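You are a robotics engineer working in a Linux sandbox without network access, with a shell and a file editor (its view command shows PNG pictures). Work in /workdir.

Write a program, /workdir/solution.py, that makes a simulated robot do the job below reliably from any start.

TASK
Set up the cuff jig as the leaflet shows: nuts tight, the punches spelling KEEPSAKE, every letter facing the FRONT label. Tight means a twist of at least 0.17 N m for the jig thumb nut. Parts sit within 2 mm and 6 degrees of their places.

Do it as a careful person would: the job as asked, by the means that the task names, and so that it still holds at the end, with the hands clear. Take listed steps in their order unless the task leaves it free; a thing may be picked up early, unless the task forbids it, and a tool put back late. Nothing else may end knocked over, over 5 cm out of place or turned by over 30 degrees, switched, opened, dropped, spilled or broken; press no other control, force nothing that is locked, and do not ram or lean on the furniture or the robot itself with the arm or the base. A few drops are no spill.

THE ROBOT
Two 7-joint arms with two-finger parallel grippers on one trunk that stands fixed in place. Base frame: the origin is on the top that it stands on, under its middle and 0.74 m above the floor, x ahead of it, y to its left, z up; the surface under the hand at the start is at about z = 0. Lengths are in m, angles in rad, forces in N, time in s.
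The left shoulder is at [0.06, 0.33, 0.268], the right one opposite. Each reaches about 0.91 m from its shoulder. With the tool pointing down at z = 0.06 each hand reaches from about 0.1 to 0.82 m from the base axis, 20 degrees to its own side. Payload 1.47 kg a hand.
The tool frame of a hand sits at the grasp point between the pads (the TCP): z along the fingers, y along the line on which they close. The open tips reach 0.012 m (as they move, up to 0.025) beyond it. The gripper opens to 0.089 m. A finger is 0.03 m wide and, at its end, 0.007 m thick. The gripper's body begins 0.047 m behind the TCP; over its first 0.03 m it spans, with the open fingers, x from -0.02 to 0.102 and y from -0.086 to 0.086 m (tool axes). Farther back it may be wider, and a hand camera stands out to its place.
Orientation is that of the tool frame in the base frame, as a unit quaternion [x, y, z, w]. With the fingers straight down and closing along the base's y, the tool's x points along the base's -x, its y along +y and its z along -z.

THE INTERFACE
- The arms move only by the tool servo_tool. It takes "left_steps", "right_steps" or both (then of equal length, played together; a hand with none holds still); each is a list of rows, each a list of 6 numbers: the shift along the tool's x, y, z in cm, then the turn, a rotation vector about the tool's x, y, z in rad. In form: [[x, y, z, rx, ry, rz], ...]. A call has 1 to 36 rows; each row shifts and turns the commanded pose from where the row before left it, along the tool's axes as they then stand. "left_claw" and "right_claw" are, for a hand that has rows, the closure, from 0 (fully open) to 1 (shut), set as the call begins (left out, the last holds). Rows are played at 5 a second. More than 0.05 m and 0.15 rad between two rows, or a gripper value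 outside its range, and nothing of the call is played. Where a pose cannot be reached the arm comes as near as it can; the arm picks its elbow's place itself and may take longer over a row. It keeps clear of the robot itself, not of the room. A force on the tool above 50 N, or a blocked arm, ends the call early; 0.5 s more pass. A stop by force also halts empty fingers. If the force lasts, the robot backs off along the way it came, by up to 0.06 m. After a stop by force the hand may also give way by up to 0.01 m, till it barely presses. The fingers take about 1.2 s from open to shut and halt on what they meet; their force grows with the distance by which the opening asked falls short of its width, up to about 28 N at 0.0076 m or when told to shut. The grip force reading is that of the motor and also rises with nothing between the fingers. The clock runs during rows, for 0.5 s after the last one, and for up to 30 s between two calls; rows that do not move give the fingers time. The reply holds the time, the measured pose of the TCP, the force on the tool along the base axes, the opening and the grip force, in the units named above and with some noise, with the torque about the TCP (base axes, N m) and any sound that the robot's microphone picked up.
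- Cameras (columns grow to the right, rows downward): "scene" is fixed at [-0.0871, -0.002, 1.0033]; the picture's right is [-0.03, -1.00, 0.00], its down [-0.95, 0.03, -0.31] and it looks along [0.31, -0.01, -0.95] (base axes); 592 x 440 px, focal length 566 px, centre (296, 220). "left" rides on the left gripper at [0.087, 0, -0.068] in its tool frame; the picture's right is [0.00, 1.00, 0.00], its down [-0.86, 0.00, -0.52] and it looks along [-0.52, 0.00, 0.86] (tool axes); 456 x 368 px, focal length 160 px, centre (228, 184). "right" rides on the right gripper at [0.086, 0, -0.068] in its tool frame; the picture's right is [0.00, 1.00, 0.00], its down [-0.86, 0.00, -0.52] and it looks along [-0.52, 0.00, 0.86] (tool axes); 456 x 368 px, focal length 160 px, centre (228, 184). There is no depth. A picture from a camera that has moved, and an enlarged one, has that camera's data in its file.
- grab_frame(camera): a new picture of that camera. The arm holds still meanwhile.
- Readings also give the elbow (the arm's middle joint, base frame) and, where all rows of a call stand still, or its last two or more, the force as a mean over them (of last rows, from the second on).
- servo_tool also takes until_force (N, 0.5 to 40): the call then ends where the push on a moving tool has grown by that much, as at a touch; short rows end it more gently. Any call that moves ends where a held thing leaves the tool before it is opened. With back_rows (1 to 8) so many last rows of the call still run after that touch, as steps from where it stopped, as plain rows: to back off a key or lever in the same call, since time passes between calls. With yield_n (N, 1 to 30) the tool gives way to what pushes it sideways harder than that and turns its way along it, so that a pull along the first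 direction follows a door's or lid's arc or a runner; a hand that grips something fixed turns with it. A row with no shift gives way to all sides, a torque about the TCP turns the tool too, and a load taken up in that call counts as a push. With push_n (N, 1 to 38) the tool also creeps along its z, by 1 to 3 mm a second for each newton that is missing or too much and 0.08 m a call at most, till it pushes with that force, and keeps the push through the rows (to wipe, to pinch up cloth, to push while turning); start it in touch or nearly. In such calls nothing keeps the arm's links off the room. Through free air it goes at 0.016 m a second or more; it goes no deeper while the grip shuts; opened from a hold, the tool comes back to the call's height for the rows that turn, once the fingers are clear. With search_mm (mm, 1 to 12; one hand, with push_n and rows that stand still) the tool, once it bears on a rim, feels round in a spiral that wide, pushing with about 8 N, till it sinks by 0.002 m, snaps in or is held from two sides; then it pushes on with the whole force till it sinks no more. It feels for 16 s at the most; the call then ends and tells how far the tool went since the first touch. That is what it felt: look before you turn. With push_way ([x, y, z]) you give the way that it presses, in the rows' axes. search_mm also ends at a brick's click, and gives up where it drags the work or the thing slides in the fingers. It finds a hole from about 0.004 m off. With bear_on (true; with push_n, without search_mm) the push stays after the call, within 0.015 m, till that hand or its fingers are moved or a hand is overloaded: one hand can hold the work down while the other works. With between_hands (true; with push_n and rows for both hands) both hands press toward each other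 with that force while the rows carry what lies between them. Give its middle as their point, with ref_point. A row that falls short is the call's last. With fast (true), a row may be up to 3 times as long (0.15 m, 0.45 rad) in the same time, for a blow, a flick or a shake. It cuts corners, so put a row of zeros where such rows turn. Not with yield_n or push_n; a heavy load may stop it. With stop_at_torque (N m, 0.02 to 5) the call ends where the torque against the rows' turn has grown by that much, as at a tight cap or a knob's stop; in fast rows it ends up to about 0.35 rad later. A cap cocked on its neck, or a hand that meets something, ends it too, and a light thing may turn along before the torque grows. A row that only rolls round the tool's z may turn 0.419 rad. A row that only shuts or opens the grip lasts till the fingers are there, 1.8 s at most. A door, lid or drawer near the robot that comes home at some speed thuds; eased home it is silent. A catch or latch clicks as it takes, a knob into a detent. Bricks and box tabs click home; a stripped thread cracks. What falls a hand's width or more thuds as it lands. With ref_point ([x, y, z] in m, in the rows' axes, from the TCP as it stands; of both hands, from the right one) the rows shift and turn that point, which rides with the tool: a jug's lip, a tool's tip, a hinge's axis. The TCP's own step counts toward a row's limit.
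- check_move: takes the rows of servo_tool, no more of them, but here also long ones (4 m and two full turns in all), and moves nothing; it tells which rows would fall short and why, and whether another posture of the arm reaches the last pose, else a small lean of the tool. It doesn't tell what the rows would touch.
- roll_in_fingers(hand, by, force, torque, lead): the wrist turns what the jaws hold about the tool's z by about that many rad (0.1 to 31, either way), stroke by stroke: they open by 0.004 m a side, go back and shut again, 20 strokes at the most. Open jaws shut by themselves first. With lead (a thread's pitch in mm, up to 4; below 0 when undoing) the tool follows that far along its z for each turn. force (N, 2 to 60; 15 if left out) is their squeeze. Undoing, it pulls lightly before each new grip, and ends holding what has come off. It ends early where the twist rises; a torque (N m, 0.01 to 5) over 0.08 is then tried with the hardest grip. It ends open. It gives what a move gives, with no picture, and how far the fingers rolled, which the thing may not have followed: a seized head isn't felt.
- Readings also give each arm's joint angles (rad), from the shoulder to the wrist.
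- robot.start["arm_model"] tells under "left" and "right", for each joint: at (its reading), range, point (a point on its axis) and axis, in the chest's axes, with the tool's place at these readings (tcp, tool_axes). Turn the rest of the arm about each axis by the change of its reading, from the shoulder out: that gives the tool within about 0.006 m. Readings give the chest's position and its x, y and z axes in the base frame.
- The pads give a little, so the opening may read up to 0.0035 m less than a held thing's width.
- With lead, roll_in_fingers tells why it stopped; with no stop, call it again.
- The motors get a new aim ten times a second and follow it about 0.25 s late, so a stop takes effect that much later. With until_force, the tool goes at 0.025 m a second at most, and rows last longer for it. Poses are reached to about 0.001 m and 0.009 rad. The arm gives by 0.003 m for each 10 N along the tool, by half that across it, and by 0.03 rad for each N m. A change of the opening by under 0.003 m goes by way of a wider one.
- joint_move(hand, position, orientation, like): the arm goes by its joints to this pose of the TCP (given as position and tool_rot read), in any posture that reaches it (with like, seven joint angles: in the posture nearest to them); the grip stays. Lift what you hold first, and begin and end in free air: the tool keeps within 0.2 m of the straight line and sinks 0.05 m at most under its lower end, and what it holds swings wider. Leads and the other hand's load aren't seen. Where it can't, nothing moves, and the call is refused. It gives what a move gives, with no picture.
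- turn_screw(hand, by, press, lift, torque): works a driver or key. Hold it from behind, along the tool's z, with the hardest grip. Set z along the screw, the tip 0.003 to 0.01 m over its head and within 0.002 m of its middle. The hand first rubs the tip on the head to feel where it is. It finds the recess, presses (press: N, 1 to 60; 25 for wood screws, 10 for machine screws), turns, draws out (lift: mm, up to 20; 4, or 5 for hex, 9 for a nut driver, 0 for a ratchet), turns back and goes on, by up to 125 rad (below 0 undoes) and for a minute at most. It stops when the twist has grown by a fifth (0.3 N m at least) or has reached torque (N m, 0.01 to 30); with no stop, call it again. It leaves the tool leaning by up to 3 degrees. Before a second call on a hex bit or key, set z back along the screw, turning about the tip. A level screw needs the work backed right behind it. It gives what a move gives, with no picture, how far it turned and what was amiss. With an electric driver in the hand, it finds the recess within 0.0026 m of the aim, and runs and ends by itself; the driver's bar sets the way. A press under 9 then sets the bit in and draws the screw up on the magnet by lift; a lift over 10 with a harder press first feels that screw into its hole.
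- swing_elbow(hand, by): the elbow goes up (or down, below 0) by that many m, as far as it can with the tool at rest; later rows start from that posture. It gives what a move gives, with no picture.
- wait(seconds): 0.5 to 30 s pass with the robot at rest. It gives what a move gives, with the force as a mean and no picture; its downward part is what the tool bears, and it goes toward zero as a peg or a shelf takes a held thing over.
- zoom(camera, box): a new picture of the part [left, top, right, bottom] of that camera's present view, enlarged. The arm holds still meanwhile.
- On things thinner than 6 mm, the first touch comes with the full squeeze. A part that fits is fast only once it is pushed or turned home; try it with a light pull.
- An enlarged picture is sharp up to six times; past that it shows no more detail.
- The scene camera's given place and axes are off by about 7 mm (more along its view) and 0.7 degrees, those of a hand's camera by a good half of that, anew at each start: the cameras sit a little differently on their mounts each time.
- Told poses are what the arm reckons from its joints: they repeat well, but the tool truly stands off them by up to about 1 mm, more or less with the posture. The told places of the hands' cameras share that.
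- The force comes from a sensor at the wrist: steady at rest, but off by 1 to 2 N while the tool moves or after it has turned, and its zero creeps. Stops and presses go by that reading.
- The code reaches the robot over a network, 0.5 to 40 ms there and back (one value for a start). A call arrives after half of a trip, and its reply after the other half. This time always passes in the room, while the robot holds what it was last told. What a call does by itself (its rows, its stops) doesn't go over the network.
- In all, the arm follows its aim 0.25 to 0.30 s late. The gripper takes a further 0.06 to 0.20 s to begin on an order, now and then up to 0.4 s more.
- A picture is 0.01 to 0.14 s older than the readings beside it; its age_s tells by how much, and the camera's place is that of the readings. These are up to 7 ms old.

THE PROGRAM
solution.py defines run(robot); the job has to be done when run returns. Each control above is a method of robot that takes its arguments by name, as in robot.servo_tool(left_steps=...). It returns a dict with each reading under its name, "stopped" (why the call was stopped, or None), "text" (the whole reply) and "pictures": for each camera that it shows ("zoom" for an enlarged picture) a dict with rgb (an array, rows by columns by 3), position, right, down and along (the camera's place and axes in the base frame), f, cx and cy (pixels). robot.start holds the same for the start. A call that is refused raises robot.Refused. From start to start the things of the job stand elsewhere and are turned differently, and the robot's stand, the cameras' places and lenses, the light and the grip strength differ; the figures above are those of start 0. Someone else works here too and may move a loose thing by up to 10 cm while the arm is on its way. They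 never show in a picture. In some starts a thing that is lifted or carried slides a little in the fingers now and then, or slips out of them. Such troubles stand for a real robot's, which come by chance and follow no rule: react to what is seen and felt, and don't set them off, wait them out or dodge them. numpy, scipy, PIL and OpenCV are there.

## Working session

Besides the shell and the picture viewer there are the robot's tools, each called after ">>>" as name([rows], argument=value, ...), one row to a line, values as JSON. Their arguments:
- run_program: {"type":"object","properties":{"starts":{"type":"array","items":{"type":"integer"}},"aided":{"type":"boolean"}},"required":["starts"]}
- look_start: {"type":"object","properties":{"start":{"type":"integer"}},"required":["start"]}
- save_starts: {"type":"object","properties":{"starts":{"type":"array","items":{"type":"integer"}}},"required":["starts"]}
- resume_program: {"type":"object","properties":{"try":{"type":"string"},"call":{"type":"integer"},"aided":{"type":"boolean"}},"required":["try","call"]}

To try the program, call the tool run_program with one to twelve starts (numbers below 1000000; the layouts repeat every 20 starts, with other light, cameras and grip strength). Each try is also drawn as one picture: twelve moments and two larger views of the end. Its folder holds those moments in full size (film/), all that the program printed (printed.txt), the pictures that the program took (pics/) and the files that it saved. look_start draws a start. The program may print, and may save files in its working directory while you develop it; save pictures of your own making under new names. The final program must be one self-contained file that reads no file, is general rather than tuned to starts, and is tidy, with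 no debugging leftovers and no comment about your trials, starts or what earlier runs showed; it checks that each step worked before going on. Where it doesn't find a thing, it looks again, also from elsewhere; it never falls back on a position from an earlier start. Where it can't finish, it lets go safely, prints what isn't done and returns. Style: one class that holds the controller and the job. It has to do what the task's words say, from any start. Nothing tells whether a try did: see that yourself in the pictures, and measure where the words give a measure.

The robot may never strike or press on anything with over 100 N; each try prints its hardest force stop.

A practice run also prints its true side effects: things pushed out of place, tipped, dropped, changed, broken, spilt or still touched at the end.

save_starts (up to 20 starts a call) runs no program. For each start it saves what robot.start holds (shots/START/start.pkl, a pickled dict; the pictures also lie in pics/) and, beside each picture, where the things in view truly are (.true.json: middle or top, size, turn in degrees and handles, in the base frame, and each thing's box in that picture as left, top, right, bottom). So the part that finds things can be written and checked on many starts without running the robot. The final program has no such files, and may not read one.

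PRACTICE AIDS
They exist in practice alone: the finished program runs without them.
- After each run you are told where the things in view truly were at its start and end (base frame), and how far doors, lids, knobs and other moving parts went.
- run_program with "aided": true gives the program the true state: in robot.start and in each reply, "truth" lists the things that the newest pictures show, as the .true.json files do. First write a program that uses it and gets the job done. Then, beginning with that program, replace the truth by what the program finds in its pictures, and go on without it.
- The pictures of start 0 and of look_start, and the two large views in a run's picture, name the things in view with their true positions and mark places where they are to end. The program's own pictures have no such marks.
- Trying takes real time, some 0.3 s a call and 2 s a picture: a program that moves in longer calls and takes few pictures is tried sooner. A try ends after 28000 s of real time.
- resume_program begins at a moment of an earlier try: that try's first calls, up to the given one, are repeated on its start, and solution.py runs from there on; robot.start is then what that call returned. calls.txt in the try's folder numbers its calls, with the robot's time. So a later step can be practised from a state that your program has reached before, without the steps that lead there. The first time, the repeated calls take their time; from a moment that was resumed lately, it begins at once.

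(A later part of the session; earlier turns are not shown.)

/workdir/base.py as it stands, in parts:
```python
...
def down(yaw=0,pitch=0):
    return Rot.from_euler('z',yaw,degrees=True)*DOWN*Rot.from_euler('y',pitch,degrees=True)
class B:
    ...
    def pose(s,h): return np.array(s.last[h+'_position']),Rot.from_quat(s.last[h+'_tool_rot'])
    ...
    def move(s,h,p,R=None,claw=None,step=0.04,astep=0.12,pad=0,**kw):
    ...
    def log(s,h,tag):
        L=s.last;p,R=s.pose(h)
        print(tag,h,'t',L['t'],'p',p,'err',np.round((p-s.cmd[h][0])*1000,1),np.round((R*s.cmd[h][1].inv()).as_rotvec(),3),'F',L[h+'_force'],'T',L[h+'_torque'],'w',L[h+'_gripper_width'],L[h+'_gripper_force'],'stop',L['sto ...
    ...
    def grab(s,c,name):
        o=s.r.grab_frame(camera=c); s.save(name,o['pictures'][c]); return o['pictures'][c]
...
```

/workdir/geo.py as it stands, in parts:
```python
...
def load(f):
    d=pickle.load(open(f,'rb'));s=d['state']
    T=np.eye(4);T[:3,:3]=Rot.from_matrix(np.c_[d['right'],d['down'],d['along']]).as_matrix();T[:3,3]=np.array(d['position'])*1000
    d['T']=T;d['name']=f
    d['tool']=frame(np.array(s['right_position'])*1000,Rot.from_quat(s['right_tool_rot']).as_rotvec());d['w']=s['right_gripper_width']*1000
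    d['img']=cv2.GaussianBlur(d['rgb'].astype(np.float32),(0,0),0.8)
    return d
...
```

>>> run_program(starts=[3,5,10,12,17,28], aided=true)

```text
start 3: the program ran to its end; ended at 132 s after 118 calls; force stops 0; side effects: none; picture: runs/006_start3/film.png
truly, at the start (base frame, m): copper cuff blank middle [0.335, -0.12, 0.021], turned -90.0 degrees; blue guide bar middle [0.438, -0.333, 0.01], turned -89.0 degrees; cuff punch middle [0.26, 0.113, 0.047], turned -90.0 degrees; cuff punch middle [0.2, 0.147, 0.047], turned -90.0 degrees; cuff punch middle [0.26, 0.045, 0.047], turned -90.0 degrees; cuff punch middle [0.2, 0.079, 0.047], turned -90.0 degrees; cuff punch middle [0.26, 0.147, 0.047], turned -90.0 degrees; cuff punch middle [0.2, 0.113, 0.047], turned -90.0 degrees; cuff punch middle [0.2, 0.045, 0.047], turned -90.0 degrees; cuff punch middle [0.26, 0.079, 0.047], turned -90.0 degrees; jig thumb nut middle [0.232, -0.266, 0.015], turned -105.0 degrees; jig thumb nut middle [0.218, -0.345, 0.015], turned 103.0 degrees; cuff jig leaflet middle [0.546, -0.119, 0.133], turned -89.0 degrees; grey work board middle [0.275, -0.12, 0.015], turned -90.0 degrees; cuff jig middle [0.2, -0.12, 0.042], turned -90.0 degrees
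truly, at the end (base frame, m): copper cuff blank middle [0.239, -0.134, 0.009], turned -90.0 degrees; blue guide bar middle [0.438, -0.333, 0.01], turned -89.0 degrees; cuff punch middle [0.257, 0.11, 0.047], turned -90.0 degrees; cuff punch middle [0.2, 0.147, 0.047], turned -90.0 degrees; cuff punch middle [0.26, 0.045, 0.047], turned -90.0 degrees; cuff punch middle [0.2, 0.079, 0.047], turned -90.0 degrees; cuff punch middle [0.26, 0.147, 0.047], turned -90.0 degrees; cuff punch middle [0.2, 0.113, 0.047], turned -90.0 degrees; cuff punch middle [0.2, 0.045, 0.047], turned -90.0 degrees; cuff punch middle [0.26, 0.079, 0.047], turned -90.0 degrees; jig thumb nut middle [0.279, -0.198, 0.015], turned -94.0 degrees; jig thumb nut middle [0.218, -0.345, 0.015], turned 103.0 degrees; cuff jig middle [0.2, -0.12, 0.042], turned -90.0 degrees; purple cloth middle [0.277, -0.574, 0.0], its own corners [[0.149, -0.443, 0.001], [0.144, -0.692, 0.001], [0.397, -0.699, 0.001], [0.401, -0.45, 0.002]], 100% lying open; grey work board middle [0.275, -0.12, 0.015], turned -90.0 degrees; cuff jig leaflet middle [0.546, -0.119, 0.133], turned -89.0 degrees

start 5: the program ran to its end; ended at 135 s after 118 calls; force stops 0; side effects: none; picture: runs/006_start5/film.png
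truly, at the start (base frame, m): copper cuff blank middle [0.335, -0.07, 0.021], turned -90.0 degrees; blue guide bar middle [0.355, -0.317, 0.022], turned -68.0 degrees; cuff punch middle [0.26, 0.163, 0.047], turned -90.0 degrees; cuff punch middle [0.2, 0.197, 0.047], turned -90.0 degrees; cuff punch middle [0.26, 0.095, 0.047], turned -90.0 degrees; cuff punch middle [0.2, 0.129, 0.047], turned -90.0 degrees; cuff punch middle [0.26, 0.197, 0.047], turned -90.0 degrees; cuff punch middle [0.2, 0.163, 0.047], turned -90.0 degrees; cuff punch middle [0.2, 0.095, 0.047], turned -90.0 degrees; cuff punch middle [0.26, 0.129, 0.047], turned -90.0 degrees; jig thumb nut middle [0.248, -0.212, 0.015], turned 152.0 degrees; jig thumb nut middle [0.235, -0.305, 0.015], turned -90.0 degrees; cuff jig leaflet middle [0.548, -0.032, 0.133], turned -91.0 degrees; grey work board middle [0.275, -0.07, 0.015], turned -90.0 degrees; cuff jig middle [0.2, -0.07, 0.042], turned -90.0 degrees
truly, at the end (base frame, m): copper cuff blank middle [0.335, -0.07, 0.021], turned -90.0 degrees; blue guide bar middle [0.183, -0.349, 0.018], turned -86.0 degrees; cuff punch middle [0.26, 0.163, 0.047], turned -90.0 degrees; cuff punch middle [0.2, 0.197, 0.047], turned -90.0 degrees; cuff punch middle [0.26, 0.095, 0.047], turned -90.0 degrees; cuff punch middle [0.2, 0.129, 0.047], turned -90.0 degrees; cuff punch middle [0.26, 0.197, 0.047], turned -90.0 degrees; cuff punch middle [0.2, 0.163, 0.047], turned -90.0 degrees; cuff punch middle [0.2, 0.095, 0.047], turned -90.0 degrees; cuff punch middle [0.26, 0.129, 0.047], turned -90.0 degrees; jig thumb nut middle [0.248, -0.212, 0.015], turned 152.0 degrees; jig thumb nut middle [0.235, -0.305, 0.015], turned -88.0 degrees; purple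 cloth middle [0.274, -0.523, 0.0], its own corners [[0.144, -0.396, 0.001], [0.145, -0.644, 0.001], [0.397, -0.646, 0.001], [0.395, -0.396, 0.002]], 100% lying open

start 10: the program ran to its end; ended at 133 s after 118 calls; force stops 0; side effects: none; picture: runs/006_start10/film.png
truly, at the start (base frame, m): copper cuff blank middle [0.335, -0.12, 0.021], turned -90.0 degrees; blue guide bar middle [0.359, -0.37, 0.023], turned 79.0 degrees; cuff punch middle [0.26, 0.113, 0.047], turned -90.0 degrees; cuff punch middle [0.2, 0.147, 0.047], turned -90.0 degrees; cuff punch middle [0.26, 0.045, 0.047], turned -90.0 degrees; cuff punch middle [0.2, 0.079, 0.047], turned -90.0 degrees; cuff punch middle [0.26, 0.147, 0.047], turned -90.0 degrees; cuff punch middle [0.2, 0.113, 0.047], turned -90.0 degrees; cuff punch middle [0.2, 0.045, 0.047], turned -90.0 degrees; cuff punch middle [0.26, 0.079, 0.047], turned -90.0 degrees; jig thumb nut middle [0.235, -0.29, 0.015], turned -90.0 degrees; jig thumb nut middle [0.223, -0.368, 0.015], turned -51.0 degrees; cuff jig leaflet middle [0.548, -0.116, 0.133], turned -90.0 degrees; grey work board middle [0.275, -0.12, 0.015], turned -90.0 degrees; cuff jig middle [0.2, -0.12, 0.042], turned -90.0 degrees
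truly, at the end (base frame, m): copper cuff blank middle [0.269, -0.116, 0.009], turned -92.0 degrees; blue guide bar middle [0.359, -0.37, 0.023], turned 79.0 degrees; cuff punch middle [0.257, 0.113, 0.047], turned -90.0 degrees; cuff punch middle [0.246, 0.08, 0.063], turned -89.0 degrees; cuff punch middle [0.221, 0.01, 0.043], turned -89.0 degrees; cuff punch middle [0.254, -0.075, 0.024], turned -90.0 degrees; cuff punch middle [0.26, 0.147, 0.047], turned -90.0 degrees; cuff punch middle [0.2, 0.113, 0.047], turned -90.0 degrees; cuff punch middle [0.2, 0.045, 0.047], turned -90.0 degrees; cuff punch middle [0.262, 0.079, 0.047], turned -90.0 degrees; jig thumb nut middle [0.238, -0.268, 0.015], turned -114.0 degrees; jig thumb nut middle [0.223, -0.368, 0.015], turned -51.0 degrees; purple cloth middle [0.277, -0.573, 0.0], its own corners [[0.149, -0.443, 0.001], [0.145, -0.692, 0.001], [0.397, -0.699, 0.001], [0.401, -0.45, 0.002]], 100% lying open; cuff jig middle [0.2, -0.12, 0.042], turned -90.0 degrees; grey work board middle [0.275, -0.12, 0.015], turned -90.0 degrees

start 12: the program ran to its end; ended at 133 s after 118 calls; force stops 1, the hardest at 50 N; side effects: none; picture: runs/006_start12/film.png
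truly, at the start (base frame, m): copper cuff blank middle [0.435, -0.02, 0.021], turned -90.0 degrees; blue guide bar middle [0.49, -0.2, 0.026], turned -90.0 degrees; cuff punch middle [0.36, 0.213, 0.047], turned -90.0 degrees; cuff punch middle [0.3, 0.247, 0.047], turned -90.0 degrees; cuff punch middle [0.36, 0.145, 0.047], turned -90.0 degrees; cuff punch middle [0.3, 0.179, 0.047], turned -90.0 degrees; cuff punch middle [0.36, 0.247, 0.047], turned -90.0 degrees; cuff punch middle [0.3, 0.213, 0.047], turned -90.0 degrees; cuff punch middle [0.3, 0.145, 0.047], turned -90.0 degrees; cuff punch middle [0.36, 0.179, 0.047], turned -90.0 degrees; jig thumb nut middle [0.349, -0.205, 0.015], turned -50.0 degrees; jig thumb nut middle [0.349, -0.269, 0.015], turned -13.0 degrees; cuff jig leaflet middle [0.642, -0.02, 0.133], turned -90.0 degrees; grey work board middle [0.375, -0.02, 0.015], turned -90.0 degrees; cuff jig middle [0.3, -0.02, 0.042], turned -90.0 degrees
truly, at the end (base frame, m): copper cuff blank middle [0.389, -0.004, 0.009], turned -89.0 degrees; blue guide bar middle [0.49, -0.2, 0.026], turned -90.0 degrees; cuff punch middle [0.362, 0.224, 0.055], turned -90.0 degrees; cuff punch middle [0.331, 0.221, 0.035], turned -104.0 degrees; cuff punch middle [0.322, 0.124, 0.035], turned -95.0 degrees; cuff punch middle [0.3, 0.179, 0.047], turned -90.0 degrees; cuff punch middle [0.36, 0.247, 0.047], turned -90.0 degrees; cuff punch middle [0.3, 0.213, 0.047], turned -90.0 degrees; cuff punch middle [0.3, 0.145, 0.047], turned -90.0 degrees; cuff punch middle [0.36, 0.179, 0.047], turned -90.0 degrees; jig thumb nut middle [0.368, -0.087, 0.015], turned -59.0 degrees; jig thumb nut middle [0.349, -0.269, 0.015], turned -13.0 degrees; cuff jig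 middle [0.3, -0.02, 0.042], turned -90.0 degrees; grey work board middle [0.375, -0.02, 0.015], turned -90.0 degrees; purple cloth middle [0.377, -0.474, 0.0], its own corners [[0.249, -0.343, 0.001], [0.244, -0.592, 0.001], [0.497, -0.599, 0.001], [0.501, -0.35, 0.002]], 100% lying open; cuff jig leaflet middle [0.642, -0.02, 0.133], turned -90.0 degrees

start 17: the program ran to its end; ended at 128 s after 118 calls; force stops 0; side effects: none; picture: runs/006_start17/film.png
truly, at the start (base frame, m): copper cuff blank middle [0.335, -0.12, 0.021], turned -90.0 degrees; blue guide bar middle [0.337, -0.428, 0.017], turned 12.0 degrees; cuff punch middle [0.26, 0.113, 0.047], turned -90.0 degrees; cuff punch middle [0.2, 0.147, 0.047], turned -90.0 degrees; cuff punch middle [0.26, 0.045, 0.047], turned -90.0 degrees; cuff punch middle [0.2, 0.079, 0.047], turned -90.0 degrees; cuff punch middle [0.26, 0.147, 0.047], turned -90.0 degrees; cuff punch middle [0.2, 0.113, 0.047], turned -90.0 degrees; cuff punch middle [0.2, 0.045, 0.047], turned -90.0 degrees; cuff punch middle [0.26, 0.079, 0.047], turned -90.0 degrees; jig thumb nut middle [0.235, -0.29, 0.015], turned -90.0 degrees; jig thumb nut middle [0.235, -0.355, 0.015], turned -90.0 degrees; cuff jig leaflet middle [0.543, -0.096, 0.133], turned -88.0 degrees; grey work board middle [0.275, -0.12, 0.015], turned -90.0 degrees; cuff jig middle [0.2, -0.12, 0.042], turned -90.0 degrees
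truly, at the end (base frame, m): copper cuff blank middle [0.299, -0.116, 0.009], turned -92.0 degrees; blue guide bar middle [0.337, -0.428, 0.017], turned 12.0 degrees; cuff punch middle [0.275, 0.137, 0.035], turned -46.0 degrees; cuff punch middle [0.2, 0.147, 0.047], turned -90.0 degrees; cuff punch middle [0.26, 0.045, 0.047], turned -90.0 degrees; cuff punch middle [0.2, 0.079, 0.047], turned -90.0 degrees; cuff punch middle [0.26, 0.151, 0.047], turned -90.0 degrees; cuff punch middle [0.2, 0.113, 0.047], turned -90.0 degrees; cuff punch middle [0.2, 0.045, 0.047], turned -90.0 degrees; cuff punch middle [0.26, 0.079, 0.047], turned -90.0 degrees; jig thumb nut middle [0.27, -0.256, 0.015], turned -90.0 degrees; jig thumb nut middle [0.235, -0.355, 0.015], turned -90.0 degrees; purple cloth middle [0.277, -0.573, 0.0], its own corners [[0.149, -0.443, 0.001], [0.145, -0.692, 0.001], [0.397, -0.699, 0.001], [0.401, -0.45, 0.002]], 100% lying open; cuff jig middle [0.2, -0.12, 0.042], turned -90.0 degrees

start 28: the program ran to its end; ended at 135 s after 118 calls; force stops 0; side effects: none; picture: runs/006_start28/film.png
truly, at the start (base frame, m): copper cuff blank middle [0.385, -0.12, 0.021], turned -90.0 degrees; blue guide bar middle [0.396, -0.401, 0.022], turned -113.0 degrees; cuff punch middle [0.31, 0.113, 0.047], turned -90.0 degrees; cuff punch middle [0.25, 0.147, 0.047], turned -90.0 degrees; cuff punch middle [0.31, 0.045, 0.047], turned -90.0 degrees; cuff punch middle [0.25, 0.079, 0.047], turned -90.0 degrees; cuff punch middle [0.31, 0.147, 0.047], turned -90.0 degrees; cuff punch middle [0.25, 0.113, 0.047], turned -90.0 degrees; cuff punch middle [0.25, 0.045, 0.047], turned -90.0 degrees; cuff punch middle [0.31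, 0.079, 0.047], turned -90.0 degrees; jig thumb nut middle [0.302, -0.26, 0.015], turned 143.0 degrees; jig thumb nut middle [0.29, -0.329, 0.015], turned 168.0 degrees; cuff jig leaflet middle [0.6, -0.107, 0.133], turned -90.0 degrees; grey work board middle [0.325, -0.12, 0.015], turned -90.0 degrees; cuff jig middle [0.25, -0.12, 0.042], turned -90.0 degrees
truly, at the end (base frame, m): copper cuff blank middle [0.356, -0.1, 0.009], turned -90.0 degrees; blue guide bar middle [0.396, -0.401, 0.022], turned -112.0 degrees; cuff punch middle [0.31, 0.11, 0.047], turned -90.0 degrees; cuff punch middle [0.249, 0.066, 0.035], turned 84.0 degrees; cuff punch middle [0.269, 0.009, 0.043], turned -91.0 degrees; cuff punch middle [0.264, -0.081, 0.061], turned -95.0 degrees; cuff punch middle [0.31, 0.147, 0.047], turned -90.0 degrees; cuff punch middle [0.25, 0.113, 0.047], turned -90.0 degrees; cuff punch middle [0.25, 0.042, 0.047], turned -90.0 degrees; cuff punch middle [0.31, 0.079, 0.047], turned -90.0 degrees; jig thumb nut middle [0.324, -0.207, 0.019], turned -180.0 degrees; jig thumb nut middle [0.29, -0.329, 0.015], turned 168.0 degrees; cuff jig middle [0.25, -0.12, 0.042], turned -90.0 degrees; purple cloth middle [0.327, -0.573, 0.0], its own corners [[0.199, -0.443, 0.001], [0.195, -0.692, 0.001], [0.447, -0.699, 0.001], [0.451, -0.45, 0.002]], 100% lying open; grey work board middle [0.325, -0.12, 0.015], turned -90.0 degrees; cuff jig leaflet middle [0.6, -0.107, 0.133], turned -90.0 degrees
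```

```bash
cd /workdir; ls runs; grep -h "CHECK" runs/*_start3/printed.txt | cut -c1-600; grep -A2 "CARRIED" runs/00[6-9]*/printed.txt runs/01*/printed.txt | grep -v "move right\|^--\|\[\]$" | cut -c6-140 | sed 's/printed.txt//'; grep -h "stop stopped" runs/00[6-9]*/printed.txt runs/01*/printed.txt | cut -c1-250; for r in runs/00[6-9]* runs/01*; do sed -n '2p;4p' $r/printed.txt; done
```

```text
002_start0
003_start3
004_start1
005_start1
006_start10
006_start12
006_start17
006_start28
006_start3
006_start5
CHECK -90 0.24495315551757812 {'stopped': None, 'text': 'right hand would fall short: row 1 (row 1: joint 2, 4 at its end (1 is at the shoulder); short by 0.041 m and 0.052 rad; no clear posture reaches the last pose from here; it does with the tool turned by [0.0, 0.262, 0.0] rad about the base axes)', 'right hand would fall short': 'row 1 (row 1: joint 2, 4 at its end (1 is at the shoulder); short by 0.041 m and 0.052 rad; no clear posture reaches the last pose from here; it does with the tool turned by [0.0, 0.262, 0.0] rad about the base axes)', 'pictures': {}}
CHECK -180 0.24865078926086426 {'stopped': None, 'text': 'right hand would fall short: row 2 (row 2: joint 2, 4 at its end (1 is at the shoulder); short by 0.057 m and 0.401 rad; another posture of the arm reaches the last pose)', 'right hand would fall short': 'row 2 (row 2: joint 2, 4 at its end (1 is at the shoulder); short by 0.057 m and 0.401 rad; another posture of the arm reaches the last pose)', 'pictures': {}}
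CHECK -120 0.22313952445983887 {'stopped': None, 'text': "right hand would fall short: row 1 (row 1: the arm would meet the robot's body; short by 0.058 m and 0.14 rad; no clear posture reaches the last pose from here; it does with the tool turned by [0.122, 0.209, 0.087] rad about the base axes)", 'right hand would fall short': "row 1 (row 1: the arm would meet the robot's body; short by 0.058 m and 0.14 rad; no clear posture reaches the last pose from here; it does with the tool turned by [0.122, 0.209, 0.087] rad about the base axes)", 'pictures': {}}
CHECK 30 0.3631250858306885 {'stopped': None, 'text': "right hand would fall short: row 3 (row 3: the arm would meet the robot's body; short by 0.076 m and 0.716 rad; another posture of the arm reaches the last pose)", 'right hand would fall short': "row 3 (row 3: the arm would meet the robot's body; short by 0.076 m and 0.716 rad; another posture of the arm reaches the last pose)", 'pictures': {}}
006_start10/:CARRIED [ 0.335 -0.12   0.04 ] 0.0159 None
006_start10/:CARRIED [ 0.235 -0.29   0.037] 0.0229 None
006_start10/:CARRIED [0.26  0.113 0.083] 0.0099 None
006_start10/:CARRIED [0.2   0.147 0.083] 0.0099 None
006_start10/:CARRIED [0.26  0.045 0.083] 0.0099 None
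006_start10/:CARRIED [0.2   0.079 0.083] 0.0099 None
006_start12/:CARRIED [ 0.435 -0.02   0.04 ] 0.016 None
006_start12/:CARRIED [ 0.349 -0.205  0.037] 0.0231 None
006_start12/:CARRIED [0.36  0.213 0.083] 0.01 None
006_start12/:CARRIED [0.3   0.247 0.083] 0.01 None
006_start12/:CARRIED [0.36  0.145 0.083] 0.01 None
006_start12/:CARRIED [0.3   0.179 0.083] 0.026 None
006_start17/:CARRIED [ 0.335 -0.12   0.04 ] 0.016 None
006_start17/:CARRIED [ 0.235 -0.29   0.037] 0.0227 None
006_start17/:CARRIED [0.26  0.113 0.083] 0.0099 None
006_start17/:CARRIED [0.2   0.147 0.083] 0.0 None
006_start17/:CARRIED [0.26  0.045 0.083] 0.0 None
006_start17/:CARRIED [0.2   0.079 0.083] 0.0 None
006_start28/:CARRIED [ 0.385 -0.12   0.04 ] 0.0158 None
006_start28/:CARRIED [ 0.302 -0.26   0.037] 0.0241 None
006_start28/:CARRIED [0.31  0.113 0.083] 0.0101 None
006_start28/:CARRIED [0.25  0.147 0.083] 0.0101 None
006_start28/:CARRIED [0.31  0.045 0.083] 0.0101 None
006_start28/:CARRIED [0.25  0.079 0.083] 0.0101 None
006_start3/:CARRIED [ 0.335 -0.12   0.04 ] 0.0161 None
006_start3/:CARRIED [ 0.232 -0.266  0.037] 0.024 None
006_start3/:CARRIED [0.26  0.113 0.083] 0.0101 None
006_start3/:CARRIED [0.2   0.147 0.083] 0.0 None
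006_start3/:CARRIED [0.26  0.045 0.083] 0.0 None
006_start3/:CARRIED [0.2   0.079 0.083] 0.0 None
006_start5/:CARRIED [ 0.335 -0.07   0.04 ] 0.0199 None
006_start5/:CARRIED [ 0.248 -0.212  0.037] 0.0 None
006_start5/:CARRIED [0.26  0.163 0.083] 0.0 None
006_start5/:CARRIED [0.2   0.197 0.083] 0.0 None
006_start5/:CARRIED [0.26  0.095 0.083] 0.0 None
006_start5/:CARRIED [0.2   0.129 0.083] 0.0 None
move right t 103.2 p [0.3072 0.1934 0.1151] err [0. 0. 0.] [0. 0. 0.] F [-1.2, -2.8, 6.8] T [0.36, -0.22, 0.05] w 0.0053 0.1 stop stopped in row 1 (right hand): the force on the tool passed its limit at 50 N (the readings are from after the stop); th
move left t 3.7 p [0.4364 0.2003 0.507 ] err [0. 0. 0.] [0. 0. 0.] F [-0.7, -0.8, 0.5] T [0.11, -0.07, 0.02] w 0.089 0.0 stop stopped in row 5 (left hand): the arm was blocked (forearm on something outside); the commanded pose is now the measured one
move left t 4.4 p [0.447  0.2305 0.6038] err [0. 0. 0.] [0. 0. 0.] F [1.2, 0.4, 0.1] T [-0.07, 0.22, -0.06] w 0.0889 0.1 stop stopped in row 9 (left hand): the arm was blocked; the commanded pose is now the measured one pics []
move left t 4.3 p [0.4637 0.2551 0.5494] err [0. 0. 0.] [0. 0. 0.] F [-0.6, 0.2, 0.5] T [-0.03, -0.02, -0.01] w 0.0888 0.0 stop stopped in row 7 (left hand): the arm was blocked (forearm on something outside); the commanded pose is now the measured o
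[0.0029, 0.3591, 0.559] [-0.0119, 0.364, 0.5551]
[-0.0771, 0.372, 0.5292] [0.3, -0.677, 0.01, 1.894, -0.422, 0.771, -2.71]
[0.114, 0.2739, 0.555] [0.1121, 0.242, 0.548]
[-0.001, 0.109, 0.458] [-1.203, -1.035, 0.457, 1.822, 1.14, 1.178, 2.623]
[0.0471, 0.356, 0.564] [0.0389, 0.3641, 0.563]
[-0.0019, 0.3709, 0.556] [0.529, -0.429, -0.072, 1.766, -0.194, 1.463, -2.702]
[0.029, 0.3489, 0.563] [0.0182, 0.3541, 0.5622]
[-0.0572, 0.3681, 0.5389] [0.33, -0.604, 0.038, 1.84, -0.267, 1.152, -2.768]
[0.057, 0.346, 0.565] [0.0499, 0.351, 0.5651]
[-0.0251, 0.3683, 0.5511] [0.379, -0.496, -0.073, 1.789, -0.199, 1.304, -2.85]
[0.1529, 0.109, 0.4441] [0.147, 0.083, 0.4101]
[0.1042, 0.0761, 0.4179] [-1.674, -1.211, 0.339, 1.798, 1.531, 1.588, 2.543]grep: runs/01*/printed.txt: No such file or directory
grep: runs/01*/printed.txt: No such file or directory
sed: can't read runs/01*/printed.txt: No such file or directory
```

```bash
cd /workdir && python3 - <<'EOF'
import re,glob,pickle,numpy as np
for r in sorted(glob.glob('runs/006*')):
    print(r);n=0
    for l in open(r+'/printed.txt'):
        m=re.search(r'move right t (\S+) p (\[.*?\]) err \[(.*?)\] \[(.*?)\]',l)
        if m and (np.abs(np.array(m[3].split(),float)).max()>2.5 or np.abs(np.array(m[4].split(),float)).max()>.03):
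            n+=1
            if n<4:print('  ',m[0][10:])
    print('   n',n)
    if r[-2:] in('t3','t5','10'):
      for k in 'over cal0 cal90 cal180 cal270 rack a_blank_2 a_bar_0 a_nut_0 a_nut_2 over2'.split():
        s=pickle.load(open(f'{r}/{k}.pkl','rb'))['state'];print('     ',k,s['t'],s['right_joint angles'])
EOF
python3 - <<'EOF'
import pickle
for i in range(20):
    s=pickle.load(open(f'/workdir/shots/{i}/start.pkl','rb'));print(i,s['left_joint angles'],s['right_joint angles'])
EOF
```

```text
runs/006_start10
   n 0
      over 5.6 [1.506, -0.332, -0.808, 1.869, -0.002, 1.763, -2.384]
      cal0 7.6 [1.389, -0.782, -0.37, 2.896, -0.3, 1.019, -1.864]
      cal90 10.7 [1.051, -0.628, -0.035, 2.841, -0.024, 0.932, -0.536]
      cal180 13.7 [0.696, -0.668, 0.243, 2.852, 0.185, 0.953, 0.778]
      cal270 16.7 [0.414, -0.88, 0.552, 2.901, 0.475, 1.089, 2.128]
      rack 21.5 [0.527, -0.093, 0.822, 2.255, -0.349, 0.902, 1.564]
      a_blank_2 27.9 [0.543, -1.143, -0.316, 2.967, -0.051, 1.196, -1.164]
      a_bar_0 29.3 [0.564, -0.67, -0.665, 2.662, -0.154, 1.04, -1.484]
      a_nut_0 34.2 [0.274, -1.042, -0.436, 2.892, -0.122, 1.241, -1.494]
      a_nut_2 37.4 [-0.143, -1.068, -0.833, 2.698, -0.489, 1.51, -2.075]
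      over2 113.2 [1.735, -1.196, -0.775, 2.487, -0.616, 1.349, -0.29]
runs/006_start12
    t 101.0 p [0.3007 0.1802 0.1175] err [0.7 1.2 4.5] [ 0.003 -0.008 -0.   ]
    t 102.4 p [0.3057 0.1933 0.1158] err [ 5.7 14.3 32.8] [ 0.045 -0.048  0.007]
   n 2
runs/006_start17
    t 77.0 p [0.2428 0.1232 0.1721] err [ 42.8 -23.8   2.1] [-0.013 -0.004 -0.003]
    t 77.7 p [0.2435 0.1226 0.1633] err [ 43.5 -24.4  50.3] [-0.008 -0.003 -0.011]
    t 78.7 p [0.2454 0.1226 0.1561] err [ 45.4 -24.4  73.1] [-0.008 -0.003 -0.011]
   n 40
runs/006_start28
   n 0
runs/006_start3
    t 78.7 p [0.2257 0.1301 0.1709] err [ 25.7 -16.9   0.9] [0.023 0.003 0.003]
    t 79.6 p [0.2265 0.1302 0.1667] err [ 26.5 -16.8  53.7] [ 0.03  -0.001  0.003]
    t 80.4 p [0.2278 0.1299 0.1624] err [ 27.8 -17.1  79.4] [ 0.03  -0.001  0.003]
   n 40
      over 5.6 [0.894, -0.22, -0.318, 1.861, 0.127, 1.778, -2.539]
      cal0 7.6 [0.974, -0.744, 0.065, 2.904, 0.056, 0.984, -2.149]
      cal90 10.6 [0.642, -0.674, 0.391, 2.834, 0.293, 0.963, -0.791]
      cal180 13.6 [0.284, -0.792, 0.653, 2.831, 0.524, 1.052, 0.499]
      cal270 16.6 [0.054, -1.126, 0.862, 2.861, 0.789, 1.314, 1.838]
      rack 21.5 [-0.154, -0.572, 1.401, 2.262, 0.3, 0.887, 1.068]
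      a_blank_2 27.9 [0.25, -1.098, -0.045, 2.964, 0.23, 1.222, -1.415]
      a_bar_0 29.4 [0.267, -0.319, -0.267, 2.494, 0.22, 0.965, -1.688]
      a_nut_0 34.2 [0.073, -1.011, -0.129, 2.916, 0.162, 1.236, -1.621]
      a_nut_2 37.6 [-0.353, -0.888, -0.642, 2.723, -0.295, 1.398, -2.239]
      over2 111.4 [2.054, -1.405, -0.696, 2.222, -0.768, 1.719, -0.127]
runs/006_start5
    t 21.2 p [0.2318 0.0062 0.1906] err [  17.5 -139.8   -4.3] [-0.004  0.231  0.001]
    t 24.1 p [ 0.3485 -0.1608  0.1562] err [  13.5 -139.7  -31.2] [-0.002  0.229  0.   ]
    t 25.9 p [ 0.4312 -0.3367  0.1373] err [  11.2 -140.6  -50.1] [-0.001  0.23   0.003]
   n 77
      over 5.6 [0.29, -0.215, 0.208, 1.861, 0.209, 1.794, -2.639]
      cal0 7.6 [0.532, -0.641, 0.606, 2.768, 0.424, 0.969, -2.351]
      cal90 10.5 [0.164, -0.702, 0.916, 2.677, 0.637, 1.042, -0.983]
      cal180 13.5 [-0.119, -0.974, 1.068, 2.667, 0.871, 1.246, 0.319]
      cal270 16.4 [-0.215, -1.326, 1.091, 2.702, 1.037, 1.541, 1.745]
      rack 21.2 [0.412, -0.394, 0.703, 2.47, 0.182, 0.932, 0.976]
      a_blank_2 27.6 [0.185, -0.862, -0.421, 2.805, -0.07, 1.398, -1.58]
      a_bar_0 29.4 [0.339, -0.215, -0.681, 2.429, 0.049, 1.178, -1.878]
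      a_nut_0 34.2 [0.119, -0.656, -0.504, 2.693, -0.106, 1.333, -1.751]
      a_nut_2 38.3 [0.028, -0.239, -0.995, 2.272, -0.222, 1.36, -2.372]
      over2 116.0 [0.6, -0.534, -0.396, 2.391, 0.201, 1.375, -1.318]
0 [0.417, -0.426, -0.108, 2.157, -0.045, 1.408, -2.815] [0.812, -0.248, -0.138, 1.955, -0.033, 1.433, -2.459]
1 [0.517, -0.543, -0.25, 2.337, -0.131, 1.335, -2.81] [-0.016, -0.014, 0.586, 1.939, 0.007, 1.215, -2.573]
2 [0.424, -0.522, 0.04, 2.201, 0.019, 1.463, -2.681] [1.098, -0.428, -0.428, 2.155, -0.175, 1.381, -2.403]
3 [0.447, -0.234, -0.279, 2.196, -0.07, 1.171, -2.939] [0.888, -0.344, -0.244, 2.145, -0.084, 1.332, -2.464]
4 [0.382, -0.459, -0.103, 2.271, -0.047, 1.33, -2.841] [0.853, -0.332, -0.206, 1.997, -0.066, 1.47, -2.477]
5 [-1.765, -1.194, 0.817, 2.004, 0.845, 2.005, 2.196] [0.367, 0.11, 0.305, 1.801, -0.037, 1.234, -2.459]
6 [0.459, -0.328, -0.086, 2.117, -0.03, 1.351, -2.759] [0.929, -0.377, -0.29, 2.173, -0.106, 1.335, -2.459]
7 [0.405, -0.393, -0.094, 2.328, -0.038, 1.204, -2.81] [1.452, -0.346, -0.883, 2.087, -0.276, 1.292, -2.464]
8 [0.421, -0.415, -0.108, 2.244, -0.045, 1.311, -2.812] [0.895, -0.391, -0.265, 2.176, -0.103, 1.346, -2.471]
9 [0.38, -0.431, -0.084, 2.161, -0.035, 1.41, -2.833] [0.963, -0.422, -0.328, 2.203, -0.138, 1.344, -2.452]
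10 [0.38, -0.447, -0.093, 2.213, -0.04, 1.374, -2.836] [1.454, -0.342, -0.897, 2.126, -0.281, 1.248, -2.464]
11 [0.571, -0.569, -0.279, 2.171, -0.15, 1.524, -2.801] [0.843, -0.319, -0.195, 2.075, -0.063, 1.382, -2.473]
12 [-1.609, -0.38, 1.168, 2.019, 0.363, 1.297, 2.573] [0.372, 0.328, 0.346, 1.456, -0.112, 1.377, -2.423]
13 [0.391, -0.431, -0.099, 2.316, -0.045, 1.255, -2.827] [0.833, -0.291, -0.173, 1.988, -0.051, 1.442, -2.47]
14 [0.377, -0.431, -0.084, 2.225, -0.035, 1.347, -2.833] [0.442, -0.084, 0.075, 2.053, 0.007, 1.173, -2.627]
15 [0.328, -0.45, -0.14, 2.154, -0.059, 1.438, -2.929] [0.84, -0.328, -0.194, 2.026, -0.063, 1.438, -2.478]
16 [0.274, -0.597, 0.112, 2.215, 0.061, 1.522, -2.78] [1.454, -0.337, -0.894, 2.114, -0.274, 1.257, -2.466]
17 [0.665, -0.298, -0.264, 2.241, -0.08, 1.189, -2.691] [1.037, -0.398, -0.365, 2.039, -0.14, 1.478, -2.431]
18 [0.358, -0.473, -0.087, 2.262, -0.044, 1.349, -2.855] [0.949, -0.171, -0.436, 2.04, -0.075, 1.255, -2.599]
19 [0.349, -0.485, -0.093, 2.143, -0.044, 1.48, -2.871] [0.855, -0.318, -0.201, 2.012, -0.063, 1.44, -2.471]
```

```bash
cd /workdir && cat > kin.py <<'EOF'
import numpy as np,pickle
from scipy.spatial.transform import Rotation as Rot
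from scipy.optimize import least_squares
import cv2
def fk(m,q,all=False):
    T=np.eye(4);T[2,3]=.268;pts=[];ax=[]
    for a,p,d in zip(m['axis'],m['point'],np.array(q)-m['at']):
        pts.append(T[:3,:3]@p+T[:3,3]);ax.append(T[:3,:3]@a)
        S=np.eye(4);S[:3,:3]=cv2.Rodrigues(np.array(a)*d)[0];S[:3,3]=p-S[:3,:3]@p;T=T@S
    E=np.eye(4);E[:3,:3]=np.array(m['tool_axes']).T;E[:3,3]=m['tcp']
    return T@E,np.array(pts),np.array(ax)
def ik(m,p,R,lean,q0):
    def res(q):
        T,P,A=fk(m,q)
        return np.r_[(T[:3,3]-p)*10,cv2.Rodrigues(T[:3,:3]@R.as_matrix().T)[0].ravel()*2,(A[3,2]-np.sin(lean))*.3]
    r=np.array(m['range']);o=least_squares(res,np.clip(q0,r[:,0]+.01,r[:,1]-.01),bounds=r.T)
    return o.x,np.abs(o.fun[:6]).max()
if __name__=='__main__':
    from base import down
    np.set_printoptions(precision=2,suppress=True)
    s=pickle.load(open('shots/0/start.pkl','rb'));m=s['arm_model']['right']
    for q in([-0.723, -0.867, 1.541, 1.813, 0.667, 1.593, 2.22],[2.054, -1.405, -0.696, 2.222, -0.768, 1.719, -0.127]):
        T,P,A=fk(m,q);print(T[:3,3],A[3],P[3])
    for name,p,yaw,pitch in(('stud',[.2,-.212,.088],-140,0),('stud20',[.2,-.212,.095],-140,20),('nut',[.218,-.345,.035],-185,0),('nut',[.22,-.345,.035],-185,20),('nut',[.22,-.345,.035],-185,-20),('slot',[.2,-.178,.107],-270,0),('rack',[.2,.188,.083],-270,0)):
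        for lean in(0,.3,.6,.9):
            az=np.arctan2(p[1]+.33,p[0]-.06);q,e=ik(m,p,down(yaw,pitch),lean,[az,-.3,.3,2.6,0,.8,az-np.pi-np.radians(yaw)]);print(name,pitch,lean,q,round(e,3),fk(m,q)[1][3])
EOF
python3 kin.py
```

```text
[0.23 0.09 0.21] [-0.47  0.45 -0.76] [-0.07 -0.14  0.46]
[ 0.33 -0.14  0.37] [-0.73 -0.26  0.63] [ 0.22 -0.56  0.36]
stud 0 0 [ 0.7  -0.94 -0.    3.16 -0.    0.94  0.  ] 0.03 [-0.1  -0.46  0.48]
stud 0 0.3 [ 0.97 -1.   -0.41  3.16 -0.41  0.99  0.28] 0.014 [-0.05 -0.52  0.47]
stud 0 0.6 [ 1.15 -1.11 -0.68  3.15 -0.68  1.11  0.46] 0.0 [-0.01 -0.57  0.43]
stud 0 0.9 [ 1.38 -1.31 -0.94  3.11 -0.94  1.33  0.66] 0.0 [ 0.05 -0.61  0.37]
stud20 20 0 [-0.21 -2.02  1.09  3.16  1.27  1.9  -0.85] 0.235 [-0.2  -0.23  0.16]
stud20 20 0.3 [ 1.6  -2.02 -1.09  3.16 -1.27  1.9   0.86] 0.203 [ 0.12 -0.6   0.16]
stud20 20 0.6 [ 1.6  -2.02 -1.1   3.16 -1.28  1.89  0.85] 0.201 [ 0.11 -0.6   0.16]
stud20 20 0.9 [ 1.59 -2.02 -1.11  3.16 -1.28  1.89  0.85] 0.202 [ 0.11 -0.6   0.16]
nut 0 0 [-0.66 -0.8   0.93  3.16  0.9   0.87 -0.56] 0.157 [-0.06 -0.18  0.49]
nut 0 0.3 [ 0.56 -0.98 -1.11  3.16 -1.08  1.02  0.64] 0.131 [-0.11 -0.49  0.45]
nut 0 0.6 [ 0.64 -1.29 -1.31  3.16 -1.28  1.33  0.73] 0.099 [-0.13 -0.54  0.36]
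nut 0 0.9 [ 0.68 -2.02 -1.62  3.16 -1.58  2.05  0.8 ] 0.076 [-0.11 -0.54  0.14]
nut 20 0 [-0.03 -0.48  0.02  3.11  3.05 -0.17 -2.99] 0.001 [-0.03 -0.33  0.55]
nut 20 0.3 [-0.4  -0.49 -0.22  3.16 -2.68 -0.18  2.16] 0.015 [-0.03 -0.3   0.55]
nut 20 0.6 [-0.38 -0.48 -0.3   3.16 -2.7  -0.17  2.13] 0.033 [-0.03 -0.31  0.55]
nut 20 0.9 [-0.35 -0.47 -0.36  3.16 -2.71 -0.16  2.11] 0.046 [-0.03 -0.32  0.55]
nut -20 0 [-0.09 -0.36  0.    3.02 -0.    0.83 -0.  ] 0.0 [ 0.01 -0.33  0.56]
nut -20 0.3 [ 0.52 -0.45 -0.75  3.   -0.41  0.88  0.29] 0.0 [-0.   -0.41  0.55]
nut -20 0.6 [ 0.84 -0.66 -1.16  2.97 -0.72  1.03  0.53] 0.0 [-0.01 -0.48  0.51]
nut -20 0.9 [ 0.98 -0.93 -1.35  2.94 -0.94  1.24  0.71] 0.0 [-0.02 -0.55  0.45]
slot 0 0 [ 0.83 -0.87  0.    3.08 -0.    0.93  2.4 ] 0.0 [-0.07 -0.47  0.5 ]
slot 0 0.3 [ 1.12 -0.91 -0.38  3.07 -0.37  0.97  2.66] 0.0 [-0.01 -0.52  0.49]
slot 0 0.6 [ 1.4  -1.04 -0.72  3.04 -0.68  1.11  2.9 ] 0.0 [ 0.06 -0.56  0.45]
slot 0 0.9 [ 1.59 -1.2  -0.9   3.02 -0.87  1.27  3.05] 0.003 [ 0.11 -0.59  0.41]
rack 0 0 [ 1.31  0.4   0.    1.95 -0.    0.79  2.88] 0.0 [ 0.1  -0.17  0.52]
rack 0 0.3 [ 0.88  0.45  0.46  1.94 -0.26  0.81  3.05] 0.006 [ 0.15 -0.18  0.51]
rack 0 0.6 [ 0.84  0.46  0.5   1.94 -0.28  0.82  3.05] 0.022 [ 0.15 -0.19  0.51]
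rack 0 0.9 [ 0.81  0.46  0.53  1.94 -0.29  0.82  3.05] 0.035 [ 0.16 -0.19  0.51]
```

```bash
cd /workdir && (cat base.py; sed '/^if __name__/,$d' kin.py) > solution.py; cat >> solution.py <<'EOF'
H='right'
def jm(b,h,q):
    T=fk(b.r.start['arm_model'][h],q)[0];R=Rot.from_matrix(T[:3,:3])
    try: b.last=b.r.joint_move(hand=h,position=T[:3,3].tolist(),orientation=R.as_quat().tolist(),like=[float(v) for v in q]);b.cmd[h]=(T[:3,3],R)
    except b.r.Refused as e: print('REFUSED',e);return False
    b.log(h,'JM');print('  q',np.round(q,2),b.last[h+'_joint angles']);return True
def go(b,p,yaw,pitch,lean):
    az=np.arctan2(p[1]+.33,p[0]-.06)
    q,e=ik(b.r.start['arm_model'][H],p,down(yaw,pitch),lean,[az+lean*.7,-.7,-lean,2.8,-lean,.9,az-np.pi-np.radians(yaw)]);return jm(b,H,q)
def run(robot):
    b=B(robot);T=robot.start['truth'];g=lambda n:[t for t in T if t['name']==n]
    J=np.array(g('cuff jig')[0]['centre']);N=np.array(g('jig thumb nut')[1]['centre'])
    q=robot.start['left_joint angles']
    jm(b,'left',[.45-q[2],0,q[2],.35,0,1.9,q[6]]);b.grab('left','left')
    az=np.degrees(np.arctan2(N[1]+.33,N[0]-.06));R=down(az-180,-20)
    P=np.array([N[0],N[1],.0175])-R.apply([.006,0,.0245-.0045])
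    go(b,P+[0,0,.2],az-180,-20,-.2)
    b.move(H,P+[0,0,.04],claw=.55,pad=1);b.move(H,P,step=.005,until_force=6);print(b.last['right_joint angles'])
    b.move(H,P,claw=1,pad=1);b.move(H,P+[0,0,.09],step=.02)
    S=np.array([J[0],J[1]-.092,.068+.0095]);az=np.degrees(np.arctan2(S[1]+.33,S[0]-.06));R=down(az-180,-20);P=S-R.apply([.006,0,.0245-.0045])
    b.move(H,P+[0,0,.03],R,step=.025);b.move(H,P+[0,0,.012],pad=1);b.grab(H,'n');b.cmd[H]=b.pose(H)
    b.move(H,P-[0,0,.003],step=.002,until_force=4);b.move(H,b.pose(H)[0],claw=.55,pad=1);b.move(H,P+[0,0,.06])
    P=np.array([S[0],S[1],.0955])
    for lean in(1.0,-1.0) if J[1]+N[0]>.105 else (-1.0,1.0):
        go(b,P+[0,0,.09],az-180,0,lean)
        b.move(H,P+[0,0,.025],step=.02);b.move(H,P,step=.005,until_force=6);print(b.last['right_joint angles'],b.last.get("right joints allow a turn about the tool's z of"))
        b.last=robot.roll_in_fingers(hand=H,by=12,lead=1.0,torque=0.25);b.log(H,'roll');print({k:v for k,v in b.last.items() if k[:4] not in('left','ches','text','trut','righ')},b.last['right_joint angles'])
        print([t for t in robot.grab_frame(camera=H)['truth'] if 'nut' in t['name']][-1:])
        b.cmd[H]=b.pose(H);b.move(H,P+[0,0,.09],claw=.55,step=.02)
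    go(b,J+[0,.258,.15],-270,0,-.25)
    b.move(H,J+[0,.258,.08]);b.move(H,J+[0,.258,.13]);b.move(H,J+[0,-.058,.13]);b.move(H,J+[0,-.058,.07],step=.02);print(b.last['right_joint angles'])
    print(' '*3000)
EOF
```

```text
(no output)
```

>>> run_program(starts=[3,5,15], aided=true)

```text
start 3: the program ran to its end; ended at 148 s after 30 calls; force stops 0; side effects: none; picture: runs/007_start3/film.png
truly, at the start (base frame, m): copper cuff blank middle [0.335, -0.12, 0.021], turned -90.0 degrees; blue guide bar middle [0.438, -0.333, 0.01], turned -89.0 degrees; cuff punch middle [0.26, 0.113, 0.047], turned -90.0 degrees; cuff punch middle [0.2, 0.147, 0.047], turned -90.0 degrees; cuff punch middle [0.26, 0.045, 0.047], turned -90.0 degrees; cuff punch middle [0.2, 0.079, 0.047], turned -90.0 degrees; cuff punch middle [0.26, 0.147, 0.047], turned -90.0 degrees; cuff punch middle [0.2, 0.113, 0.047], turned -90.0 degrees; cuff punch middle [0.2, 0.045, 0.047], turned -90.0 degrees; cuff punch middle [0.26, 0.079, 0.047], turned -90.0 degrees; jig thumb nut middle [0.232, -0.266, 0.015], turned -105.0 degrees; jig thumb nut middle [0.218, -0.345, 0.015], turned 103.0 degrees; cuff jig leaflet middle [0.546, -0.119, 0.133], turned -89.0 degrees; grey work board middle [0.275, -0.12, 0.015], turned -90.0 degrees; cuff jig middle [0.2, -0.12, 0.042], turned -90.0 degrees
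truly, at the end (base frame, m): copper cuff blank middle [0.335, -0.12, 0.021], turned -90.0 degrees; blue guide bar middle [0.438, -0.333, 0.01], turned -89.0 degrees; cuff punch middle [0.26, 0.113, 0.047], turned -90.0 degrees; cuff punch middle [0.2, 0.147, 0.047], turned -90.0 degrees; cuff punch middle [0.26, 0.045, 0.047], turned -90.0 degrees; cuff punch middle [0.2, 0.079, 0.047], turned -90.0 degrees; cuff punch middle [0.26, 0.147, 0.047], turned -90.0 degrees; cuff punch middle [0.2, 0.113, 0.047], turned -90.0 degrees; cuff punch middle [0.2, 0.045, 0.047], turned -90.0 degrees; cuff punch middle [0.26, 0.079, 0.047], turned -90.0 degrees; jig thumb nut middle [0.232, -0.266, 0.015], turned -105.0 degrees; jig thumb nut middle [0.207, -0.204, 0.072], turned 155.0 degrees; cuff jig middle [0.204, -0.112, 0.042], turned -88.0 degrees; grey work board middle [0.275, -0.12, 0.015], turned -90.0 degrees; cuff jig leaflet middle [0.546, -0.119, 0.133], turned -89.0 degrees; purple cloth middle [0.277, -0.574, 0.0], its own corners [[0.149, -0.443, 0.001], [0.144, -0.692, 0.001], [0.397, -0.699, 0.001], [0.401, -0.45, 0.002]], 100% lying open

start 5: the program ran to its end; ended at 137 s after 30 calls; force stops 0; side effects: none; picture: runs/007_start5/film.png
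truly, at the start (base frame, m): copper cuff blank middle [0.335, -0.07, 0.021], turned -90.0 degrees; blue guide bar middle [0.355, -0.317, 0.022], turned -68.0 degrees; cuff punch middle [0.26, 0.163, 0.047], turned -90.0 degrees; cuff punch middle [0.2, 0.197, 0.047], turned -90.0 degrees; cuff punch middle [0.26, 0.095, 0.047], turned -90.0 degrees; cuff punch middle [0.2, 0.129, 0.047], turned -90.0 degrees; cuff punch middle [0.26, 0.197, 0.047], turned -90.0 degrees; cuff punch middle [0.2, 0.163, 0.047], turned -90.0 degrees; cuff punch middle [0.2, 0.095, 0.047], turned -90.0 degrees; cuff punch middle [0.26, 0.129, 0.047], turned -90.0 degrees; jig thumb nut middle [0.248, -0.212, 0.015], turned 152.0 degrees; jig thumb nut middle [0.235, -0.305, 0.015], turned -90.0 degrees; cuff jig leaflet middle [0.548, -0.032, 0.133], turned -91.0 degrees; grey work board middle [0.275, -0.07, 0.015], turned -90.0 degrees; cuff jig middle [0.2, -0.07, 0.042], turned -90.0 degrees
truly, at the end (base frame, m): copper cuff blank middle [0.335, -0.07, 0.021], turned -90.0 degrees; blue guide bar middle [0.355, -0.317, 0.022], turned -69.0 degrees; cuff punch middle [0.26, 0.163, 0.047], turned -90.0 degrees; cuff punch middle [0.2, 0.197, 0.047], turned -90.0 degrees; cuff punch middle [0.26, 0.095, 0.047], turned -90.0 degrees; cuff punch middle [0.2, 0.129, 0.047], turned -90.0 degrees; cuff punch middle [0.26, 0.197, 0.047], turned -90.0 degrees; cuff punch middle [0.2, 0.163, 0.047], turned -90.0 degrees; cuff punch middle [0.2, 0.095, 0.047], turned -90.0 degrees; cuff punch middle [0.26, 0.129, 0.047], turned -90.0 degrees; jig thumb nut middle [0.248, -0.212, 0.015], turned 152.0 degrees; jig thumb nut middle [0.198, -0.161, 0.071], turned 11.0 degrees; cuff jig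 middle [0.199, -0.069, 0.042], turned -90.0 degrees; grey work board middle [0.275, -0.07, 0.015], turned -90.0 degrees; cuff jig leaflet middle [0.548, -0.032, 0.133], turned -91.0 degrees; purple cloth middle [0.277, -0.523, 0.0], its own corners [[0.149, -0.393, 0.001], [0.145, -0.642, 0.001], [0.397, -0.649, 0.001], [0.401, -0.4, 0.002]], 100% lying open

start 15: the program ran to its end; ended at 152 s after 30 calls; force stops 0; side effects: none; picture: runs/007_start15/film.png
truly, at the start (base frame, m): copper cuff blank middle [0.335, -0.12, 0.021], turned -90.0 degrees; blue guide bar middle [0.408, -0.188, 0.024], turned 96.0 degrees; cuff punch middle [0.26, 0.113, 0.047], turned -90.0 degrees; cuff punch middle [0.2, 0.147, 0.047], turned -90.0 degrees; cuff punch middle [0.26, 0.045, 0.047], turned -90.0 degrees; cuff punch middle [0.2, 0.079, 0.047], turned -90.0 degrees; cuff punch middle [0.26, 0.147, 0.047], turned -90.0 degrees; cuff punch middle [0.2, 0.113, 0.047], turned -90.0 degrees; cuff punch middle [0.2, 0.045, 0.047], turned -90.0 degrees; cuff punch middle [0.26, 0.079, 0.047], turned -90.0 degrees; jig thumb nut middle [0.235, -0.29, 0.015], turned -90.0 degrees; jig thumb nut middle [0.235, -0.355, 0.015], turned -90.0 degrees; cuff jig leaflet middle [0.548, -0.139, 0.133], turned -89.0 degrees; grey work board middle [0.275, -0.12, 0.015], turned -90.0 degrees; cuff jig middle [0.2, -0.12, 0.042], turned -90.0 degrees
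truly, at the end (base frame, m): copper cuff blank middle [0.335, -0.12, 0.021], turned -90.0 degrees; blue guide bar middle [0.408, -0.188, 0.024], turned 96.0 degrees; cuff punch middle [0.26, 0.113, 0.047], turned -90.0 degrees; cuff punch middle [0.2, 0.147, 0.047], turned -90.0 degrees; cuff punch middle [0.26, 0.045, 0.047], turned -90.0 degrees; cuff punch middle [0.2, 0.079, 0.047], turned -90.0 degrees; cuff punch middle [0.26, 0.147, 0.047], turned -90.0 degrees; cuff punch middle [0.2, 0.113, 0.047], turned -90.0 degrees; cuff punch middle [0.2, 0.045, 0.047], turned -90.0 degrees; cuff punch middle [0.26, 0.079, 0.047], turned -90.0 degrees; jig thumb nut middle [0.235, -0.29, 0.015], turned -90.0 degrees; jig thumb nut middle [0.201, -0.209, 0.071], turned 31.0 degrees; cuff jig middle [0.2, -0.117, 0.042], turned -90.0 degrees; grey work board middle [0.275, -0.12, 0.015], turned -90.0 degrees; cuff jig leaflet middle [0.548, -0.139, 0.133], turned -89.0 degrees; purple cloth middle [0.277, -0.573, 0.0], its own corners [[0.149, -0.443, 0.001], [0.145, -0.692, 0.001], [0.397, -0.699, 0.001], [0.401, -0.45, 0.002]], 100% lying open
```

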